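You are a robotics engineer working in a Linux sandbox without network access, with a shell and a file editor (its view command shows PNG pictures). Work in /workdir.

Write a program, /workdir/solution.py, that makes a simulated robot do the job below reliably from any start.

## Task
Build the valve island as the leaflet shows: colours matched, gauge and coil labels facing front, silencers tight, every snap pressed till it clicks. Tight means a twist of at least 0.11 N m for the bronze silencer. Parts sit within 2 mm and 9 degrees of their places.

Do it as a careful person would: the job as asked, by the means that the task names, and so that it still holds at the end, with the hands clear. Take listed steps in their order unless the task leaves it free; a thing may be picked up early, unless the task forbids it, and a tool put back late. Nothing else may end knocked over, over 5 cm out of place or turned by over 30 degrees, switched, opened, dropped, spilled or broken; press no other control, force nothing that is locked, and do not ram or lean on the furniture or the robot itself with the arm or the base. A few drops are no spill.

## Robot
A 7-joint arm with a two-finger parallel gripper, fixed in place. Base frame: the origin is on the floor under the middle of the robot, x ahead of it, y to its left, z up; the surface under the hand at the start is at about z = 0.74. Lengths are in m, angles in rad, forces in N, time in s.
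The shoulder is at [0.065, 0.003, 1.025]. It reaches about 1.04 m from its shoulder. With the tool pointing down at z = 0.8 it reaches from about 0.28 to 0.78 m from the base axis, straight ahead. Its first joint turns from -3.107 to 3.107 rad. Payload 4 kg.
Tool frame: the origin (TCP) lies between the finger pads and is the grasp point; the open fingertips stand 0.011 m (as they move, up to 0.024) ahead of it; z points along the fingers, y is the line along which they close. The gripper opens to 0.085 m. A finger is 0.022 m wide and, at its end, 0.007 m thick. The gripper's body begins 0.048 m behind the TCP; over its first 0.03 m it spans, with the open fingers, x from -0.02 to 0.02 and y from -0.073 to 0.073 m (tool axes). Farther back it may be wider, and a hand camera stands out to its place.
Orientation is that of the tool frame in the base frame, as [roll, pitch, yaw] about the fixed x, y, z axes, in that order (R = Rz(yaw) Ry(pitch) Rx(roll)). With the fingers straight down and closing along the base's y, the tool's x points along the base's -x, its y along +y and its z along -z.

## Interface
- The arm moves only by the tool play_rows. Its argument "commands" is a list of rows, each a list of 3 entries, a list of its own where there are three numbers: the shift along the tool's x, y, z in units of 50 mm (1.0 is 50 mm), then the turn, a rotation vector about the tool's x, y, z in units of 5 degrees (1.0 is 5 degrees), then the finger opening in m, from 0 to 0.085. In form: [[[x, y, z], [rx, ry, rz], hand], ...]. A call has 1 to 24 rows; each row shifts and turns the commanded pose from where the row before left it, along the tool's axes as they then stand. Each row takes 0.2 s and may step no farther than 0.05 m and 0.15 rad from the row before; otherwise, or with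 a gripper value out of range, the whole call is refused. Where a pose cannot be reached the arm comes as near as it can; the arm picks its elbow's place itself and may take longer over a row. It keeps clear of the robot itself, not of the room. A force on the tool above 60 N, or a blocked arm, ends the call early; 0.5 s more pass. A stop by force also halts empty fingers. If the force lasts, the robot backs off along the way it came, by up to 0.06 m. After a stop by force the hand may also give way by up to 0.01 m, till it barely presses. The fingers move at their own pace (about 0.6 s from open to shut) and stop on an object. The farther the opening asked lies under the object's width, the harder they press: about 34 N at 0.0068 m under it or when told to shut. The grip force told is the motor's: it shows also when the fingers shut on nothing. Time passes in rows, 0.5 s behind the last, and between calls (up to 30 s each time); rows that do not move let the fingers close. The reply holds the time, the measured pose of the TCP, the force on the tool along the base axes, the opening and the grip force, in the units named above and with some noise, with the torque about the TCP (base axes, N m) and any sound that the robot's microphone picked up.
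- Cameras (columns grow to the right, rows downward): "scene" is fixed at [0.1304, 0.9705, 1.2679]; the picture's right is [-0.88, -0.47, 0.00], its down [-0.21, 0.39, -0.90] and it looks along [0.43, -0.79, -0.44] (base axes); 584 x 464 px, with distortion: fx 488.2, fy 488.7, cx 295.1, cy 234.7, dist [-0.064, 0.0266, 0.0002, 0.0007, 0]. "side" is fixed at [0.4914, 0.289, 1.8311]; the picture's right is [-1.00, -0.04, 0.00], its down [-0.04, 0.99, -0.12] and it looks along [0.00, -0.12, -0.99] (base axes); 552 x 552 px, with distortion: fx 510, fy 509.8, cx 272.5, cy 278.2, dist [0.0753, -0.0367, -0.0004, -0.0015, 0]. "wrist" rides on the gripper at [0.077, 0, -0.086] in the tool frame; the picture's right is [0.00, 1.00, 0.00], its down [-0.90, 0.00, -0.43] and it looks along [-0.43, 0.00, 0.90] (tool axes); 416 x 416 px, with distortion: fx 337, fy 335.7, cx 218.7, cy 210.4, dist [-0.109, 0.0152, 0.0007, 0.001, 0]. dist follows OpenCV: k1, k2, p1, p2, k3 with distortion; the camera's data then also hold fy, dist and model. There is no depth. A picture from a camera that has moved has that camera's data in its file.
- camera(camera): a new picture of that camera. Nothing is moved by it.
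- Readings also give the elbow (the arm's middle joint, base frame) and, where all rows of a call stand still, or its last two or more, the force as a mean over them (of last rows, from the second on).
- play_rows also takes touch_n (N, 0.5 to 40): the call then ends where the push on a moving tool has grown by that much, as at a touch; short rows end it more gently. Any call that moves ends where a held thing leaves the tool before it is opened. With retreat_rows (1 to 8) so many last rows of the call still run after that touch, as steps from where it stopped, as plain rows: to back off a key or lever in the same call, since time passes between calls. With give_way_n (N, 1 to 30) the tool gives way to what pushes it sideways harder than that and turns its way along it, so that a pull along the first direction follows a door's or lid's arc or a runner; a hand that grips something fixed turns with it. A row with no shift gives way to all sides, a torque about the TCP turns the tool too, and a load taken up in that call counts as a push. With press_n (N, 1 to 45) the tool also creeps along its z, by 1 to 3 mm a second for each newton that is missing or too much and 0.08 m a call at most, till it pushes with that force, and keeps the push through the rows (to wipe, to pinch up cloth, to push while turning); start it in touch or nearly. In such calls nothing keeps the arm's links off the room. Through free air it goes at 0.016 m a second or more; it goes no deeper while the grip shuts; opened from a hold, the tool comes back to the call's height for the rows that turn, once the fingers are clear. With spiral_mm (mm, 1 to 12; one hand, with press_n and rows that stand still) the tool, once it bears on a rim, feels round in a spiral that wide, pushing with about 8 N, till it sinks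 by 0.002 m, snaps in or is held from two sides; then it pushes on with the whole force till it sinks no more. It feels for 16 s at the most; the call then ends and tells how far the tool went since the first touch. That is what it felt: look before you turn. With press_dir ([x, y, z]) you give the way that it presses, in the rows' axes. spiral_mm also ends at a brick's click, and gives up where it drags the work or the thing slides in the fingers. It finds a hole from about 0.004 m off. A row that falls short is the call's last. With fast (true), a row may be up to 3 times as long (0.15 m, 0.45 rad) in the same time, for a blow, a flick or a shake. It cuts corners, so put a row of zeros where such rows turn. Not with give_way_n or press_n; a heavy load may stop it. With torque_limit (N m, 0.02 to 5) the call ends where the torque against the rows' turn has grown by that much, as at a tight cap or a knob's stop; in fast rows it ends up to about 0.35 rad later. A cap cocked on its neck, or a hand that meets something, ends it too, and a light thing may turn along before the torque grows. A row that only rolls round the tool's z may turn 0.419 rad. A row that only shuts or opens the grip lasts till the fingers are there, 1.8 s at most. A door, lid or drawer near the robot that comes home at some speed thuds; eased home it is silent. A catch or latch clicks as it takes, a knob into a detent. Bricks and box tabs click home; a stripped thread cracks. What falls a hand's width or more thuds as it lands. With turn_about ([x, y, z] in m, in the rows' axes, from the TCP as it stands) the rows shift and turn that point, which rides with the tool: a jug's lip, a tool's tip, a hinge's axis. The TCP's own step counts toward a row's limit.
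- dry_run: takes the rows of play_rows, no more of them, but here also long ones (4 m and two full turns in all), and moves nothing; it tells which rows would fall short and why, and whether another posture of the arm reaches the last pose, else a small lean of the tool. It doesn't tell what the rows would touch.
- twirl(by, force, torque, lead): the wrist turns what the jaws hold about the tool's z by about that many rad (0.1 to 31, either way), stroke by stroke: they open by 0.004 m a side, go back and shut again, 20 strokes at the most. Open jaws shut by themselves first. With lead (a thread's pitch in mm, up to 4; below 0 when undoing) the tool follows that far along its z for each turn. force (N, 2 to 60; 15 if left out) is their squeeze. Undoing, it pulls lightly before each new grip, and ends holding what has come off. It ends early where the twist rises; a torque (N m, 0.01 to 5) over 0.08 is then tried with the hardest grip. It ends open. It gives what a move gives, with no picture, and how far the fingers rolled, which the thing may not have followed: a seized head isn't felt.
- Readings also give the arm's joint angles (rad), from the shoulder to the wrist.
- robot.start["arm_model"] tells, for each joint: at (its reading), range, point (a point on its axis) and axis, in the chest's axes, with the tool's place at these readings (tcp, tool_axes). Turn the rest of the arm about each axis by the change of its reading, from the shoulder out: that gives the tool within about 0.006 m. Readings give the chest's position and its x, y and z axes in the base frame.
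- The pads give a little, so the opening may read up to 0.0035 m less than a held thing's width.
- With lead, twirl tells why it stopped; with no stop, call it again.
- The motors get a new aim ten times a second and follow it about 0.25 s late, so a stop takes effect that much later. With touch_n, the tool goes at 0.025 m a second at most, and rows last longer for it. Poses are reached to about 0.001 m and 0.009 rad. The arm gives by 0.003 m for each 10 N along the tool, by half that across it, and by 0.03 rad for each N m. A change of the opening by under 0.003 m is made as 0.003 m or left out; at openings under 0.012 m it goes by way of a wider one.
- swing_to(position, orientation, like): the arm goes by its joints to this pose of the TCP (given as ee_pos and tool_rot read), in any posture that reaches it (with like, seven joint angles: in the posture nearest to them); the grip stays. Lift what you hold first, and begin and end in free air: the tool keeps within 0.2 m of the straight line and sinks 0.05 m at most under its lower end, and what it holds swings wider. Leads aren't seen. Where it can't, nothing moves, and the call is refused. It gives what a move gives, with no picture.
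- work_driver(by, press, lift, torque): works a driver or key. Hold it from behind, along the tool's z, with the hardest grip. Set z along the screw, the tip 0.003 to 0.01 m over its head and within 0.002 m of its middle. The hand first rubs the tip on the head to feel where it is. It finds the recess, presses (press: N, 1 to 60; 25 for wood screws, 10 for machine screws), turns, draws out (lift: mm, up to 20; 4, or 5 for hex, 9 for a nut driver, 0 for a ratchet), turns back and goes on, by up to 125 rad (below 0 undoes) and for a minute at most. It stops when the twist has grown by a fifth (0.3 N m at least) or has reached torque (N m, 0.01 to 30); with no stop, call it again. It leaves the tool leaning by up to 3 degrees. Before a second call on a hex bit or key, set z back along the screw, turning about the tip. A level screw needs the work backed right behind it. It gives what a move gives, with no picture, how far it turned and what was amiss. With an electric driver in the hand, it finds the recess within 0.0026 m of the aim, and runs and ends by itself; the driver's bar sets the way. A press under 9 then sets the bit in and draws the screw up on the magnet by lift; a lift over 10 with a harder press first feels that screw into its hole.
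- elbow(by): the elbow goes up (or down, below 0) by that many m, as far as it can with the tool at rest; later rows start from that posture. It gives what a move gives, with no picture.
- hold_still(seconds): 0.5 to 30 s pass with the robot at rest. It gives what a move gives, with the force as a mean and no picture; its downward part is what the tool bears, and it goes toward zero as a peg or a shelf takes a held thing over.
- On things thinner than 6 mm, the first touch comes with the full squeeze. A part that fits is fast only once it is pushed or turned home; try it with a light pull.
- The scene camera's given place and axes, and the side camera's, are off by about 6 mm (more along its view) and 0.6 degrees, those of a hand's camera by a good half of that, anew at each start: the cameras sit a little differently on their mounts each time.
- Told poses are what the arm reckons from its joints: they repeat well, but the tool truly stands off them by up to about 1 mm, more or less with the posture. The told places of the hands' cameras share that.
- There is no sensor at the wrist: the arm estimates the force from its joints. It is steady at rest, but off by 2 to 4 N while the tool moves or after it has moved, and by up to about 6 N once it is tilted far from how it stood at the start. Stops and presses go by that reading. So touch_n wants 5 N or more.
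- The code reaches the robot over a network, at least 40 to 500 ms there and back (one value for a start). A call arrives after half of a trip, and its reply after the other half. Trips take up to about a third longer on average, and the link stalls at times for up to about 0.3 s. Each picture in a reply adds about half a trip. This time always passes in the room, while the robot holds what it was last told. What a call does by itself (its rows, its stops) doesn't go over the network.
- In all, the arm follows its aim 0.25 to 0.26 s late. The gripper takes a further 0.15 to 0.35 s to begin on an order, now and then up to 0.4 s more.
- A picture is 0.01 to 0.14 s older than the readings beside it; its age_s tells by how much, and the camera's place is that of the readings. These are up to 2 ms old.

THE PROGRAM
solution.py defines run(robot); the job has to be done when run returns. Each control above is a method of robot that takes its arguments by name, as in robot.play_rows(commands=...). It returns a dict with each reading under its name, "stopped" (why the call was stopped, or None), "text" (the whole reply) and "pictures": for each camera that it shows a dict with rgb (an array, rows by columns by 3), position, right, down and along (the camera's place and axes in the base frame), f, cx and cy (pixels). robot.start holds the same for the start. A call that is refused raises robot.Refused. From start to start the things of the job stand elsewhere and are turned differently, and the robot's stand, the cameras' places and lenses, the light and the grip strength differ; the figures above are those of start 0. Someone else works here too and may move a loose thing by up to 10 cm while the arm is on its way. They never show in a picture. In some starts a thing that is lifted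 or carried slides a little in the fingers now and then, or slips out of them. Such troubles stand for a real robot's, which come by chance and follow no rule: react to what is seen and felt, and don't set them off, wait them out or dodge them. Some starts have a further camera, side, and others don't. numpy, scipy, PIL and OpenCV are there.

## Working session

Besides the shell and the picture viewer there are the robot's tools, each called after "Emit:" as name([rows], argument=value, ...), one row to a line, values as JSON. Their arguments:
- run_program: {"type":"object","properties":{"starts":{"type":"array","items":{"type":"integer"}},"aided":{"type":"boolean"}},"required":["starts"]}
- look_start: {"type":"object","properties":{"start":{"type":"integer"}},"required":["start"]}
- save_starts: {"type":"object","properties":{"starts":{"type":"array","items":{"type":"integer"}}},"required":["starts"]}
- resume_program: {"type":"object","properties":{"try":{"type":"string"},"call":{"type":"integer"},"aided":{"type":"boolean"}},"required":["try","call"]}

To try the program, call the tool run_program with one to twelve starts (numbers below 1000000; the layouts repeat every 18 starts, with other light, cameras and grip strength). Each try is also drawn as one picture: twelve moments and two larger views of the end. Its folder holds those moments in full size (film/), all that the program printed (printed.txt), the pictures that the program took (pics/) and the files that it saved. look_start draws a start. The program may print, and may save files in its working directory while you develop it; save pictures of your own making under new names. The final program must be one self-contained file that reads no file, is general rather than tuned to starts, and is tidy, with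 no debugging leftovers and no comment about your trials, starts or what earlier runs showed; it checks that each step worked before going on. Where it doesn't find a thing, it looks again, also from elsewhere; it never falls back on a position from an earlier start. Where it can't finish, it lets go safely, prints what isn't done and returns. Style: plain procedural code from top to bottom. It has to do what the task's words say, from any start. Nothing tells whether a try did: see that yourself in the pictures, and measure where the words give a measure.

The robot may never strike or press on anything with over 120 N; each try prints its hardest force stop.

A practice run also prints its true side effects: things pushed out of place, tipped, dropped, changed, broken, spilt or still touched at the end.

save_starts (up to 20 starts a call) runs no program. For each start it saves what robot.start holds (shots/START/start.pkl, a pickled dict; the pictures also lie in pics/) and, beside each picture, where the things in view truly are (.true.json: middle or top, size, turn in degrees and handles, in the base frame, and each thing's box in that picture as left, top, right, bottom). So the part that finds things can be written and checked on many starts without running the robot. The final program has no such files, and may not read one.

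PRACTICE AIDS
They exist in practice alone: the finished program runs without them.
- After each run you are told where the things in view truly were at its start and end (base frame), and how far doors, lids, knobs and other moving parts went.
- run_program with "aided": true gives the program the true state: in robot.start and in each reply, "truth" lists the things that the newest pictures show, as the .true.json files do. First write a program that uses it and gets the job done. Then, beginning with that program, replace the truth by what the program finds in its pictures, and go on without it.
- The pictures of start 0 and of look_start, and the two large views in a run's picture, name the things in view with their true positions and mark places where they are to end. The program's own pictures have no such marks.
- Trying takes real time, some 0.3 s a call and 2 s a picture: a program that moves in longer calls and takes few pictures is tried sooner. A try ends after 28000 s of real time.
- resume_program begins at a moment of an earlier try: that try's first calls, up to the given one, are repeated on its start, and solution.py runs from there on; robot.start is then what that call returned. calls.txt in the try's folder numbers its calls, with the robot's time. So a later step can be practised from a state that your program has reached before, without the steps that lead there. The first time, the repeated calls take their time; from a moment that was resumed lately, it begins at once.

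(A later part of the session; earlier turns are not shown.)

```bash
cd /workdir && ls && cat build.py && wc -l src/*.py && cat src/a_head.py src/a2_paint.py src/b_solid.py src/c_kit.py
```

```text
body.py
build.py
cal9.pkl
camlib.py
dv.py
geom.py
lib0.py
lib1.py
m1.py
m2.py
m3.py
mont.py
pics
runs
shots
solution.py
src
start0
v
import sys,re
def build(parts,dev=True):
    t=''.join(open('/workdir/src/'+p+'.py').read() for p in parts)
    if not dev: t=''.join(l for l in t.splitlines(True) if '#DEV' not in l)
    return t
BASE=['a_head','a2_paint','b_solid','c_kit','d_vision']
   23 src/a2_paint.py
   59 src/a_head.py
  110 src/b_solid.py
  114 src/c_kit.py
  145 src/d_vision.py
   17 src/dev.py
  126 src/e_arm.py
  328 src/f_world.py
   97 src/x_exp.py
   15 src/x_run.py
 1034 total
"""Builds the valve island of the leaflet, guided by the hand camera and by touch.

Poses are 4 x 4 matrices in the base frame. Shapes are written in mm, all else is in m.
A part's own frame has x to the right, y to the back and z up, as the part sits on the rail.
"""
import cv2
import numpy as np
from scipy.optimize import least_squares
from scipy.spatial.transform import Rotation

MM = 0.001
DEG = np.pi / 180
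UP = np.array([0.0, 0.0, 1.0])


# ---------------------------------------------------------------- poses

def pose(shift=(0, 0, 0), turn=(0, 0, 0)):
    """A pose from a shift and a rotation vector."""
    result = np.eye(4)
    result[:3, :3] = cv2.Rodrigues(np.array(turn, float))[0]
    result[:3, 3] = shift
    return result


def inverse(a):
    result = np.eye(4)
    result[:3, :3] = a[:3, :3].T
    result[:3, 3] = -a[:3, :3].T @ a[:3, 3]
    return result


def carry_points(a, points):
    return np.asarray(points, float) @ a[:3, :3].T + a[:3, 3]


def turn_of(a):
    return Rotation.from_matrix(a[:3, :3]).as_rotvec()


def placed(a, position):
    """The pose with its turn kept, at another position."""
    result = a.copy()
    result[:3, 3] = position
    return result


def raised(a, height):
    return placed(a, a[:3, 3] + height * UP)


def wrapped(angle):
    return (angle + np.pi) % (2 * np.pi) - np.pi


def unit(v):
    return v / np.maximum(np.linalg.norm(v, axis=-1, keepdims=True), 1e-12)


# ---------------------------------------------------------------- paints

# Red, green and blue relative to the bench top, of a face that looks up and of one that looks sideways.
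PAINTS = {
    "bench": ((1.0, 1.0, 1.0), (1.0, 1.0, 1.0)),
    "black": ((0.52, 0.5, 0.5), (0.22, 0.22, 0.22)),
    "hole": ((0.15, 0.15, 0.15), (0.15, 0.15, 0.15)),
    "gasket": ((0.7, 0.7, 0.7), (0.4, 0.4, 0.4)),
    "red": ((1.9, 0.45, 0.42), (1.15, 0.22, 0.22)),
    "yellow": ((2.0, 1.6, 0.4), (1.2, 0.95, 0.15)),
    "green": ((0.45, 1.25, 0.65), (0.18, 0.7, 0.33)),
    "blue": ((0.5, 1.0, 1.8), (0.2, 0.5, 1.05)),
    "white": ((2.0, 2.0, 1.9), (1.25, 1.25, 1.2)),
    "alloy": ((2.0, 2.0, 2.0), (0.9, 0.9, 0.9)),
    "grey": ((1.4, 1.4, 1.42), (0.75, 0.75, 0.77)),
    "steel": ((1.5, 1.5, 1.5), (1.0, 1.0, 1.0)),
    "bronze": ((1.6, 1.1, 0.6), (1.1, 0.7, 0.33)),
    "brass": ((1.8, 1.35, 0.45), (1.3, 0.9, 0.25)),
}
PAINT_INDEX = {name: i for i, name in enumerate(PAINTS)}
PAINT_TOP, PAINT_SIDE = np.array(list(PAINTS.values())).transpose(1, 0, 2)


# ---------------------------------------------------------------- solids

def prism(outline, low, high, paint, axis=2, smooth=False, taper=1.0):
    """A convex outline drawn out along z (axis 2), y (axis 1) or x (axis 0)."""
    outline = np.array(outline, float)
    n = len(outline)
    top = outline.mean(0) + taper * (outline - outline.mean(0))
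    corners = np.vstack([np.insert(outline, axis, low, axis=1), np.insert(top, axis, high, axis=1)]) * MM
    faces = [[i, (i + 1) % n, n + (i + 1) % n, n + i] for i in range(n)]
    faces += [list(range(n)), list(range(n, 2 * n))]
    first, second, third = (corners[[face[k] for face in faces]] for k in range(3))
    normals = unit(np.cross(second - first, third - first))
    normals *= np.sign(np.sum(normals * (first - corners.mean(0)), 1))[:, None]
    edges = [(n + i, n + (i + 1) % n, i, n + 1, False) for i in range(n)]
    if abs(high - low) > 0.3:
        edges += [(i, (i + 1) % n, i, n, False) for i in range(n)]
        edges += [(i, n + i, (i - 1) % n, i, smooth) for i in range(n)]
    return {"corners": corners, "faces": faces, "normals": normals, "offsets": np.sum(normals * first, 1),
            "edges": edges, "paint": paint, "flat": abs(high - low) <= 0.3}


def box(x0, x1, y0, y1, z0, z1, paint):
    return prism([(x0, y0), (x1, y0), (x1, y1), (x0, y1)], z0, z1, paint)


def cylinder(a, b, radius, low, high, paint, axis=2, sides=20, taper=1.0):
    angles = np.arange(sides) * 2 * np.pi / sides
    radius = radius * (1 + 3.3 / sides ** 2)
    outline = np.c_[a + radius * np.cos(angles), b + radius * np.sin(angles)]
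    return prism(outline, low, high, paint, axis, True, taper)


def face_samples(corners, spacing):
    """Points spread over a convex face, and the area that each stands for."""
    area = np.linalg.norm(np.cross(corners, np.roll(corners, -1, 0)).sum(0)) / 2
    if len(corners) == 4:
        a, b = (max(1, round(np.linalg.norm(corners[k] - corners[0]) / spacing)) for k in (1, 3))
        u, v = (g.reshape(-1, 1) for g in np.meshgrid((np.arange(a) + 0.5) / a, (np.arange(b) + 0.5) / b))
        points = (1 - v) * ((1 - u) * corners[0] + u * corners[1]) + v * ((1 - u) * corners[3] + u * corners[2])
    else:
        k = np.arange(max(3, round(area / spacing ** 2)))
        around = k * 0.618034 % 1 * len(corners)
        i = around.astype(int)
        rim = corners[i] + (around - i)[:, None] * (corners[(i + 1) % len(corners)] - corners[i])
        points = corners.mean(0) + np.sqrt((k + 0.5) / len(k))[:, None] * (rim - corners.mean(0))
    return points, area / len(points)


def shape(solids, spacing=2.5 * MM):
    """Joins solids into one shape, with points on its edges and on its skin."""
    s = {"solids": solids,
         "normals": np.vstack([q["normals"] for q in solids]),
         "offsets": np.concatenate([q["offsets"] for q in solids]),
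         "first": np.cumsum([0] + [len(q["offsets"]) for q in solids[:-1]]),
         "paint": np.array([PAINT_INDEX[q["paint"]] for q in solids]),
         "corners": np.vstack([q["corners"] for q in solids])}
    s["low"], s["high"] = s["corners"].min(0), s["corners"].max(0)
    s["middle"] = (s["low"] + s["high"]) / 2
    s["radius"] = np.linalg.norm(s["corners"] - s["middle"], axis=1).max()
    edge, skin = [], []
    for q in solids:
        for i, j, a, b, smooth in q["edges"]:
            step = q["corners"][j] - q["corners"][i]
            length = np.linalg.norm(step)
            n = max(1, round(length / spacing))
            edge += [[*(q["corners"][i] + step * (k + 0.5) / n), *(step / length), *q["normals"][a],
                      *q["normals"][b], smooth, length / n] for k in range(n)]
        for face, normal in zip(q["faces"], q["normals"]):
            points, area = face_samples(q["corners"][face], spacing)
            skin += [[*p, *normal, area, PAINT_INDEX[q["paint"]]] for p in points]
    edge, skin = np.array(edge), np.array(skin)
    skin = skin[(skin[:, 6] > 0.1 * MM ** 2) & (distance_to(s, skin[:, :3] + 0.03 * MM * skin[:, 3:6]) > 0)]
    s.update(edge=edge[:, :3], edge_along=edge[:, 3:6], edge_left=edge[:, 6:9], edge_right=edge[:, 9:12],
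             edge_smooth=edge[:, 12] > 0, edge_length=edge[:, 13],
             skin=skin[:, :3], skin_normal=skin[:, 3:6], skin_area=skin[:, 6], skin_paint=skin[:, 7].astype(int))
    return s


def distance_to(s, points):
    """A lower bound of the distance of points, in the shape's frame, from the shape; below 0 inside it."""
    return np.maximum.reduceat(points @ s["normals"].T - s["offsets"], s["first"], axis=1).min(1)


def cast(things, origin, rays):
    """Follows unit rays from a point: the distance, paint and normal of what each meets first."""
    depth = np.full(len(rays), np.inf)
    paint = np.zeros(len(rays), int)
    normal = np.tile(UP, (len(rays), 1))
    for thing in things:
        s, turn = thing["shape"], thing["pose"][:3, :3]
        start, local = (origin - thing["pose"][:3, 3]) @ turn, rays @ turn
        towards = s["middle"] - start
        near = np.flatnonzero(towards @ towards - np.maximum(local @ towards, 0) ** 2 < s["radius"] ** 2)
        if len(near) == 0:
            continue
        slope = local[near] @ s["normals"].T
        slope[np.abs(slope) < 1e-9] = 1e-9
        cross = (s["offsets"] - s["normals"] @ start) / slope
        entries = np.where(slope < 0, cross, -np.inf)
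        entry = np.maximum.reduceat(entries, s["first"], axis=1)
        leave = np.minimum.reduceat(np.where(slope > 0, cross, np.inf), s["first"], axis=1)
        entry[(entry > leave) | (entry < 0)] = np.inf
        solid, first_hit = entry.argmin(1), entry.min(1)
        nearer = first_hit < depth[near]
        face = (entries[nearer] == first_hit[nearer, None]).argmax(1)
        hit = near[nearer]
        depth[hit], paint[hit], normal[hit] = first_hit[nearer], s["paint"][solid[nearer]], s["normals"][face] @ turn.T
    return depth, paint, normal


# ---------------------------------------------------------------- the kit

STATIONS = {"red": -92, "yellow": -46, "green": 0, "black": 46, "blue": 92}
COLOURS = ["red", "yellow", "green", "blue"]
RAIL_TOP = 30
EXHAUST_PORTS = [(-146, 24), (-146, -22)]
FITTING_PORT, GAUGE_PORT = (146, -24), (146, 22)
POST_Y, DECK, POST_TOP, COIL_HEIGHT = -14, 24, 59, 28
HOLDER_TOP, HOLDER_HOLES = 24, (-30, 30)
FILM = 0.05


def rail_shape():
    top = RAIL_TOP
    solids = [box(-124, 124, -46, 46, 0, top, "alloy")]
    for side in (-1, 1):
        solids += [box(124 * side, 168 * side, -46, 46, 0, top, "grey"),
                   box(168 * side, 188 * side, -46, 46, 0, 8, "grey")]
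        solids += [cylinder(178 * side, y, 5.9, 8, 13, "black", sides=12) for y in (-32, 32)]
    solids += [cylinder(x, y, 6.6, top, top + FILM, "hole", sides=12) for x, y in EXHAUST_PORTS]
    solids += [cylinder(x, y, 4.3, top, top + FILM, "hole", sides=12) for x, y in (FITTING_PORT, GAUGE_PORT)]
    for colour, x in STATIONS.items():
        gasket = [(12.8, 12), (10, 14.8), (-10, 14.8), (-12.8, 12), (-12.8, -12), (-10, -14.8), (10, -14.8), (12.8, -12)]
        solids += [prism(np.add(gasket, (x, 0)), top, top + FILM, "gasket"),
                   box(x - 14.9, x + 14.9, -44.1, -34.7, top, top + FILM, colour),
                   prism([(x - 16.8, 7.5), (x + 16.8, 7.5), (x + 16.8, 25), (x - 16.8, 25)], -46, -46 - FILM, colour, 1),
                   cylinder(x, -22, 3, top, top + 7, "steel", sides=8),
                   cylinder(x, 22, 4.1, top, top + 6, "steel", sides=8)]
    return shape(solids, 5 * MM)


def valve_shape(colour):
    return shape([box(-13.9, 13.9, -31.9, 31.9, 0, 8.5, "black"), box(-13.9, 13.9, -31.9, 31.9, 8.5, DECK, colour),
                  box(-13.9, 13.9, 0, 31.9, DECK, 35.5, colour),
                  cylinder(0, 8.5, 6, 35.5, 38, "white", sides=12), cylinder(0, 23.5, 6, 35.5, 38, "white", sides=12),
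                  cylinder(0, POST_Y, 4, DECK, POST_TOP - 2, "steel", sides=12),
                  cylinder(0, POST_Y, 4, POST_TOP - 2, POST_TOP, "steel", sides=12, taper=0.7),
                  prism([(-11.5, 12), (11.5, 12), (11.5, 20), (-11.5, 20)], -31.9, -31.9 - FILM, "white", 1)], 3 * MM)


def plate_shape():
    return shape([box(-14, 14, -31.9, 31.9, 0, 17, "black"), box(-12.2, 12.2, -6.2, 6.2, 17, 17 + FILM, "white")], 3 * MM)


def coil_shape():
    return shape([box(-12, 12, -12.9, 12.9, 0, COIL_HEIGHT, "black"), box(-9, 9, -22.8, -12.9, 5, 23, "grey"),
                  cylinder(0, 0, 4.9, COIL_HEIGHT, COIL_HEIGHT + FILM, "hole", sides=12),
                  cylinder(0, 0, 4.9, 0, -FILM, "hole", sides=12)])


def cap_shape(colour):
    return shape([cylinder(0, 0, 8.45, 0, 12.2, colour), cylinder(0, 0, 4.2, 0, -FILM, "hole", sides=12)], 2 * MM)


def silencer_shape():
    hexagon = [(11.5 * np.cos(a), 11.5 * np.sin(a)) for a in np.arange(6) * 60 * DEG]
    return shape([cylinder(0, 0, 6.3, -8, 0, "brass", sides=12), prism(hexagon, 0, 7, "brass"),
                  cylinder(0, 0, 10, 7, 40.5, "bronze")])


def gauge_shape():
    return shape([cylinder(0, 0, 4, -17, 0, "brass", sides=12), box(-7, 7, -7, 7, 0, 12, "brass"),
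                  cylinder(0, 31, 19.8, -11.8, 11.8, "black", axis=1, sides=28),
                  cylinder(0, 31, 18, -11.8, -11.8 - FILM, "white", axis=1, sides=24)], 3 * MM)


def fitting_shape():
    return shape([cylinder(0, 0, 3.8, -17, 0, "white", sides=12), cylinder(0, 0, 9.2, 0, 24, "white"),
                  cylinder(0, 0, 8.5, 24, 27.5, "blue")])


def holder_shape():
    holes = [cylinder(x, 0, 4.6, HOLDER_TOP, HOLDER_TOP + FILM, "hole", sides=12) for x in HOLDER_HOLES]
    return shape([box(-55, 55, -20, 20, 0, HOLDER_TOP, "white")] + holes, 5 * MM)


def leaflet_shape():
    return shape([prism([(0, 3), (148.5, 260), (152, 258), (3.5, 0)], -210, 210, "white", axis=0)], 20 * MM)


# ---------------------------------------------------------------- the hand

FULL_OPENING = 0.085
HAND_SHAPES = {}


def tip_reach(opening):
    """How far the fingertips stand ahead of the TCP; they swing on links of 57.5 mm."""
    return np.sqrt(0.0575 ** 2 - (opening / 2 - 0.0055) ** 2) - 0.033


def hand_shape(opening):
    """Fingers, linkage, body and camera in the tool frame."""
    key = round(opening / MM * 2)
    if key not in HAND_SHAPES:
        gap, tip = key / 4, tip_reach(key / 2 * MM) / MM
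        knee_y, knee_z = np.interp(gap, [0, 14, 42.5], [60, 66, 74]), np.interp(gap, [0, 14, 42.5], [-62, -70, -86])
        solids = [box(-20, 20, -25, 25, -100, -48, "black"), box(-20, 20, -42, 42, -100, -66, "black"),
                  box(-54, -30, -21, 21, -128, -82, "black"), cylinder(0, 0, 40, -150, -100, "black", sides=10),
                  cylinder(0, 0, 47, -290, -150, "black", sides=10), box(30, 80, -46, 46, -185, -150, "black"),
                  prism([(63, -93), (87, -80), (100, -103), (76, -116)], -15, 15, "black", axis=1)]
        for side in (-1, 1):
            for half, outline in [(11, [(gap, tip), (gap + 7.3, tip), (gap + 7.3, tip - 38), (gap, tip - 38)]),
                                  (8, [(gap + 7.3, tip - 6), (gap + 13, tip - 7), (gap + 14.5, tip - 38), (gap + 7.3, tip - 38)]),
                                  (14, [(gap + 14, tip - 37), (gap + 28, tip - 44), (knee_y + 1, knee_z), (knee_y - 14, knee_z - 6)]),
                                  (18, [(gap + 2, tip - 42), (gap + 8, tip - 36), (gap + 16, tip - 42), (20, -78), (7, -72)])]:
                solids.append(prism(np.multiply(outline, (side, 1)), -half, half, "black", axis=0))
        s = shape(solids, 7 * MM)
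        s["points"] = np.vstack([s["skin"], s["edge"], s["corners"]])
        s["points"] = s["points"][(s["points"][:, 2] > -0.13) | (np.arange(len(s["points"])) % 4 == 0)]
        HAND_SHAPES[key] = s
    return HAND_SHAPES[key]
```

```bash
cd /workdir && cat src/d_vision.py src/e_arm.py
```

```text
# ---------------------------------------------------------------- pictures

def make_view(picture):
    """A picture with its lens and the camera's told pose."""
    told = np.eye(4)
    told[:3, :3] = Rotation.from_matrix(np.array([picture[k] for k in ("right", "down", "along")]).T).as_matrix()
    told[:3, 3] = picture["position"]
    lens = np.array([[picture["f"], 0, picture["cx"]], [0, picture.get("fy", picture["f"]), picture["cy"]], [0, 0, 1]])
    rgb = cv2.GaussianBlur(np.asarray(picture["rgb"], np.float32), (0, 0), 0.7)
    return {"rgb": rgb, "colour": rgb / np.median(rgb[::4, ::4], (0, 1)), "lens": lens, "told": told, "pose": told,
            "dist": np.array(picture.get("dist", [0] * 5), float), "hand": []}


def project(view, points, camera=None):
    """The pixels of points of the base frame."""
    camera = view["pose"] if camera is None else camera
    local = (points - camera[:3, 3]) @ camera[:3, :3]
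    depth = np.maximum(local[..., 2], 1e-3)
    x, y = np.clip(local[..., 0] / depth, -1.3, 1.3), np.clip(local[..., 1] / depth, -1.3, 1.3)
    k1, k2, p1, p2, k3 = view["dist"]
    r2 = np.minimum(x * x + y * y, 1.3)
    radial = 1 + r2 * (k1 + r2 * (k2 + r2 * k3))
    u = x * radial + 2 * p1 * x * y + p2 * (r2 + 2 * x * x)
    v = y * radial + p1 * (r2 + 2 * y * y) + 2 * p2 * x * y
    lens = view["lens"]
    return np.stack([lens[0, 0] * u + lens[0, 2], lens[1, 1] * v + lens[1, 2]], -1)


def rays_of(view, pixels):
    flat = cv2.undistortPointsIter(np.array(pixels, float).reshape(-1, 1, 2), view["lens"], view["dist"], None, None,
                                   (cv2.TERM_CRITERIA_COUNT, 12, 0)).reshape(-1, 2)
    return unit(np.c_[flat, np.ones(len(flat))]) @ view["pose"][:3, :3].T


def on_level(view, pixels, height):
    """Where the rays of pixels meet a level plane."""
    rays, eye = rays_of(view, pixels), view["pose"][:3, 3]
    return eye + rays * ((height - eye[2]) / np.minimum(rays[:, 2], -0.05))[:, None]


def inside_picture(view, pixels, margin):
    rows, columns = view["rgb"].shape[:2]
    return np.all((pixels > margin) & (pixels < np.array([columns, rows]) - 1 - margin), -1)


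def sample(image, pixels):
    """The image at pixels given as an array of n x m x 2."""
    return cv2.remap(image, pixels.astype(np.float32), None, cv2.INTER_LINEAR, borderMode=cv2.BORDER_REPLICATE)


def shaded(paint, normal):
    """The colour, relative to the bench top, that a face of this paint and normal should have."""
    up = np.clip(normal[..., 2:], 0, 1)
    return PAINT_SIDE[paint] + up * (PAINT_TOP[paint] - PAINT_SIDE[paint])


def edge_marks(view, thing, others, reach):
    """Finds the thing's edges in the picture, within reach pixels of where its pose puts them."""
    s, a, eye = thing["shape"], thing["pose"], view["pose"][:3, 3]
    towards = carry_points(inverse(a), eye) - s["edge"]
    left, right = np.sum(towards * s["edge_left"], 1) > 0, np.sum(towards * s["edge_right"], 1) > 0
    points = carry_points(a, s["edge"])
    pixels = project(view, points)
    index = np.flatnonzero(np.where(s["edge_smooth"], left != right, left | right) & inside_picture(view, pixels, 4))
    if len(index) == 0:
        return None
    points, pixels = points[index], pixels[index]
    along = (project(view, points + 0.1 * MM * s["edge_along"][index] @ a[:3, :3].T) - pixels) / (0.1 * MM)
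    across = unit(along)[:, ::-1] * [-1, 1]
    rays = np.vstack([unit(points - eye), rays_of(view, pixels - across), rays_of(view, pixels + across)])
    depth, paint, normal = cast([thing] + others + view["hand"], eye, rays)
    colour = shaded(paint, normal).reshape(3, -1, 3)
    step = colour[2] - colour[1]
    contrast = np.linalg.norm(step, axis=1)
    keep = (depth[:len(index)] > np.linalg.norm(points - eye, axis=1) - 0.3 * MM) & (contrast > 0.12)
    for shift in (-2.5, 2.5):
        keep &= cast(view["hand"], eye, rays_of(view, pixels + shift * across))[0] > np.linalg.norm(points - eye, axis=1)
    if not keep.any():
        return None
    length = (np.linalg.norm(along, axis=1) * s["edge_length"][index])[keep]
    index, pixels, across, step, contrast = index[keep], pixels[keep], across[keep], step[keep], contrast[keep]
    offsets = np.arange(-reach - 1.5, reach + 1.6, 0.5)
    line = pixels[:, None] + offsets[None, :, None] * across[:, None]
    aside = (across[:, ::-1] * [1, -1] * np.minimum(length / 3, 1.5)[:, None])[:, None]
    profile = sum(sample(view["colour"], line + k * aside) for k in (-1, 0, 1)) / 3
    profile = np.einsum("nmc,nc->nm", profile, step / contrast[:, None])
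    slope, offsets = (profile[:, 4:] - profile[:, :-4]) / 2, offsets[2:-2]
    inner = slope[:, 1:-1]
    peak = (inner >= slope[:, :-2]) & (inner > slope[:, 2:]) & (inner > np.maximum(0.015, 0.05 * contrast)[:, None])
    merit = np.sqrt(np.clip(inner / (0.25 * contrast[:, None]), 0, 1)) * np.exp(-0.5 * (offsets[1:-1] / reach) ** 2)
    best = (merit * peak).argmax(1) + 1
    rows = np.arange(len(best))
    found = peak[rows, best - 1]
    before, here, after = slope[rows, best - 1], slope[rows, best], slope[rows, best + 1]
    offset = offsets[best] + 0.25 * (before - after) / np.minimum(before - 2 * here + after, -1e-6)
    offset = np.where(found, offset, 0)
    share = np.minimum(length, 6) / 6
    return {"view": view, "index": index, "points": s["edge"][index], "across": across, "offset": offset,
            "goal": np.sum(pixels * across, 1) + offset, "found": found, "share": share * np.minimum(contrast / 0.5, 1),
            "weight": found * share * np.clip(here / 0.08, 0, 1) ** 2}


def mark_errors(marks, a, camera=None):
    """How many pixels the edges of a thing at pose a lie beside their marks."""
    return np.sum(project(marks["view"], carry_points(a, marks["points"]), camera) * marks["across"], 1) - marks["goal"]


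def settle(errors, weight, spread, start, tolerance):
    """Robust least squares: parameters that are drawn to 0 with their spread and make the errors small."""
    x = start.copy()
    probes = np.eye(len(x)) * 1e-5
    base = errors(x)
    slopes = np.stack([(errors(x + p) - base) / 1e-5 for p in probes], 1)
    change = np.zeros(len(x))
    for width in (3 * tolerance, 2 * tolerance, tolerance, tolerance, tolerance):
        miss = base + slopes @ change
        w = weight / (1 + (miss / width) ** 2) ** 2 / 0.7 ** 2
        change = -np.linalg.solve(slopes.T @ (slopes * w[:, None]) + np.diag(spread ** -2.0),
                                  slopes.T @ (w * base) + x / spread ** 2)
    return x + change


def refine(thing, views, others, spread, frame=None, reaches=(6, 4, 2.5, 1.5)):
    """Moves the thing until its edges lie on those of the pictures; returns the share of edges that do.

    spread tells how far it may shift along and turn about the axes of frame."""
    first = thing["pose"]
    frame = placed(np.eye(4) if frame is None else frame, carry_points(first, thing["shape"]["middle"]))
    within = inverse(frame) @ first
    x, agreement = np.zeros(6), 0.0
    for reach in reaches:
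        marks = [m for m in (edge_marks(v, thing, others, reach) for v in views) if m]
        if not marks:
            return 0.0

        def errors(y):
            return np.concatenate([mark_errors(m, frame @ pose(y[:3], y[3:]) @ within) for m in marks])

        weight, share, found = (np.concatenate([m[k] for m in marks]) for k in ("weight", "share", "found"))
        x = settle(errors, weight, np.array(spread), x, max(0.8, reach / 3))
        thing["pose"] = frame @ pose(x[:3], x[3:]) @ within
        agreement = np.sum(share * (found & (np.abs(errors(x)) < 1.0))) / np.sum(share)
    return agreement


# ---------------------------------------------------------------- the arm

STATE = {}
CAMERA_ON_TOOL = pose([0.077, 0, -0.087], [0, -0.4445, 0]) @ pose(turn=[0, 0, 90 * DEG])


class Trouble(Exception):
    """A step did not work; it may be tried again."""


def take_reading(reply):
    STATE["tool"] = pose(reply["ee_pos"], Rotation.from_euler("xyz", reply["tool_rot"]).as_rotvec())
    STATE["width"], STATE["force"] = reply["width"], np.array(reply["ft_force"])
    STATE["reply"] = reply
    return reply


def measure_arm(start):
    """Takes the shoulder's place and the lengths of the arm's parts from the robot's own data."""
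    model = start["arm_model"]
    points = np.array(model["point"])
    chest = np.array(start["chest position"])
    STATE["shoulder"] = chest + np.array(start["chest axes"]).T @ np.array([*points[0, :2], points[1, 2]])
    STATE["lengths"] = [np.linalg.norm(a - b) for a, b in
                        [(points[1], points[3]), (points[3], points[5]), (points[5], np.array(model["tcp"]))]]


def tool_pose(position, heading, lean=0.0):
    """Fingers down with the camera's side towards heading; lean swings the fingertips to that side."""
    return pose(position, [0, 0, heading]) @ pose(turn=[0, -lean, 0]) @ pose(turn=[np.pi, 0, 0])


def heading_of(tool):
    return np.arctan2(tool[0, 1], -tool[1, 1])


def bearing_of(point):
    return np.arctan2(*(point[:2] - STATE["shoulder"][:2])[::-1])


def posture_for(tool):
    """The joint angles with the elbow straight up, or None if the wrist is out of reach."""
    upper, fore, hand = STATE["lengths"]
    wrist = tool[:3, 3] - hand * tool[:3, 2] - STATE["shoulder"]
    span = np.linalg.norm(wrist)
    if not 0.27 < span < upper + fore - 0.012:
        return None
    bearing = np.arctan2(wrist[1], wrist[0])
    elbow = np.arccos((span ** 2 - upper ** 2 - fore ** 2) / (2 * upper * fore))
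    shoulder = np.arccos(wrist[2] / span) - np.arctan2(fore * np.sin(elbow), upper + fore * np.cos(elbow))
    forearm = pose(turn=[0, 0, bearing]) @ pose(turn=[0, shoulder + elbow, 0])
    local = forearm[:3, :3].T @ tool[:3, :3]
    roll = np.arctan2(local[1, 2], local[0, 2])
    roll = wrapped(2 * roll) / 2
    local = pose(turn=[0, 0, -roll])[:3, :3] @ local
    bend = np.arctan2(local[0, 2], local[2, 2])
    return np.array([bearing, shoulder, 0, elbow, roll, bend, np.arctan2(-local[1, 0], -local[1, 1])])


def in_reach(tool):
    joints = posture_for(tool)
    return (joints is not None and abs(joints[5]) < 1.95 and abs(joints[6]) < 2.85
            and abs(wrapped(heading_of(tool) - bearing_of(tool[:3, 3]))) < 2.85)


def rows_through(poses, opening, step=0.045, turn=0.14):
    """The rows that take the tool in straight lines from where it is through the poses."""
    rows, here = [], STATE["tool"]
    for goal in poses:
        shift, rotation = goal[:3, 3] - here[:3, 3], turn_of(inverse(here) @ goal)
        n = max(1, int(np.ceil(max(np.linalg.norm(shift) / step, np.linalg.norm(rotation) / turn))))
        for k in range(n):
            axes = (here @ pose(turn=rotation * k / n))[:3, :3]
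            rows.append([(shift @ axes / n / 0.05).tolist(), (rotation / n / (5 * DEG)).tolist(), opening])
        here = goal
    return rows


def still_rows(count):
    return [[[0, 0, 0], [0, 0, 0], STATE["opening"]]] * count


def play(rows, **options):
    """Plays the rows, 24 to a call, until one of the calls is stopped."""
    for k in range(0, len(rows), 24):
        reply = take_reading(STATE["robot"].play_rows(commands=rows[k:k + 24], **options))
        if reply["stopped"]:
            break
    return reply


def move(*poses, step=0.045, turn=0.14, **options):
    return play(rows_through(poses, STATE["opening"], step, turn), **options)


def move_exactly(goal, tolerance=0.35 * MM):
    """The joints stick a little, so the last part of the way is made up in small corrections."""
    for _ in range(5):
        play(rows_through([goal], STATE["opening"], 0.015) + still_rows(1))
        if np.linalg.norm((STATE["tool"] - goal)[:2, 3]) < tolerance and abs(STATE["tool"][2, 3] - goal[2, 3]) < 1 * MM:
            break


def set_fingers(opening):
    STATE["opening"] = float(np.clip(opening, 0, FULL_OPENING))
    return play(still_rows(3))


def take_view():
    """A picture of the hand camera, taken at rest."""
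    take_reading(STATE["robot"].hold_still(seconds=0.5))
    picture = STATE["robot"].camera(camera="wrist")["pictures"]["wrist"]
    view = make_view(picture)
    view["tool"] = STATE["tool"]
    view["pose"] = view["tool"] @ STATE["camera"]
    view["hand"] = [{"shape": hand_shape(STATE["width"]), "pose": view["tool"]}]
    dev_keep(picture, view)  #DEV
    return view


def tool_for_view(target, heading, lean, distance):
    """The tool's pose from which the camera looks straight at the target."""
    tool = tool_pose([0, 0, 0], heading, lean)
    return placed(tool, target - carry_points(tool @ STATE["camera"], [0, 0, distance]))
```

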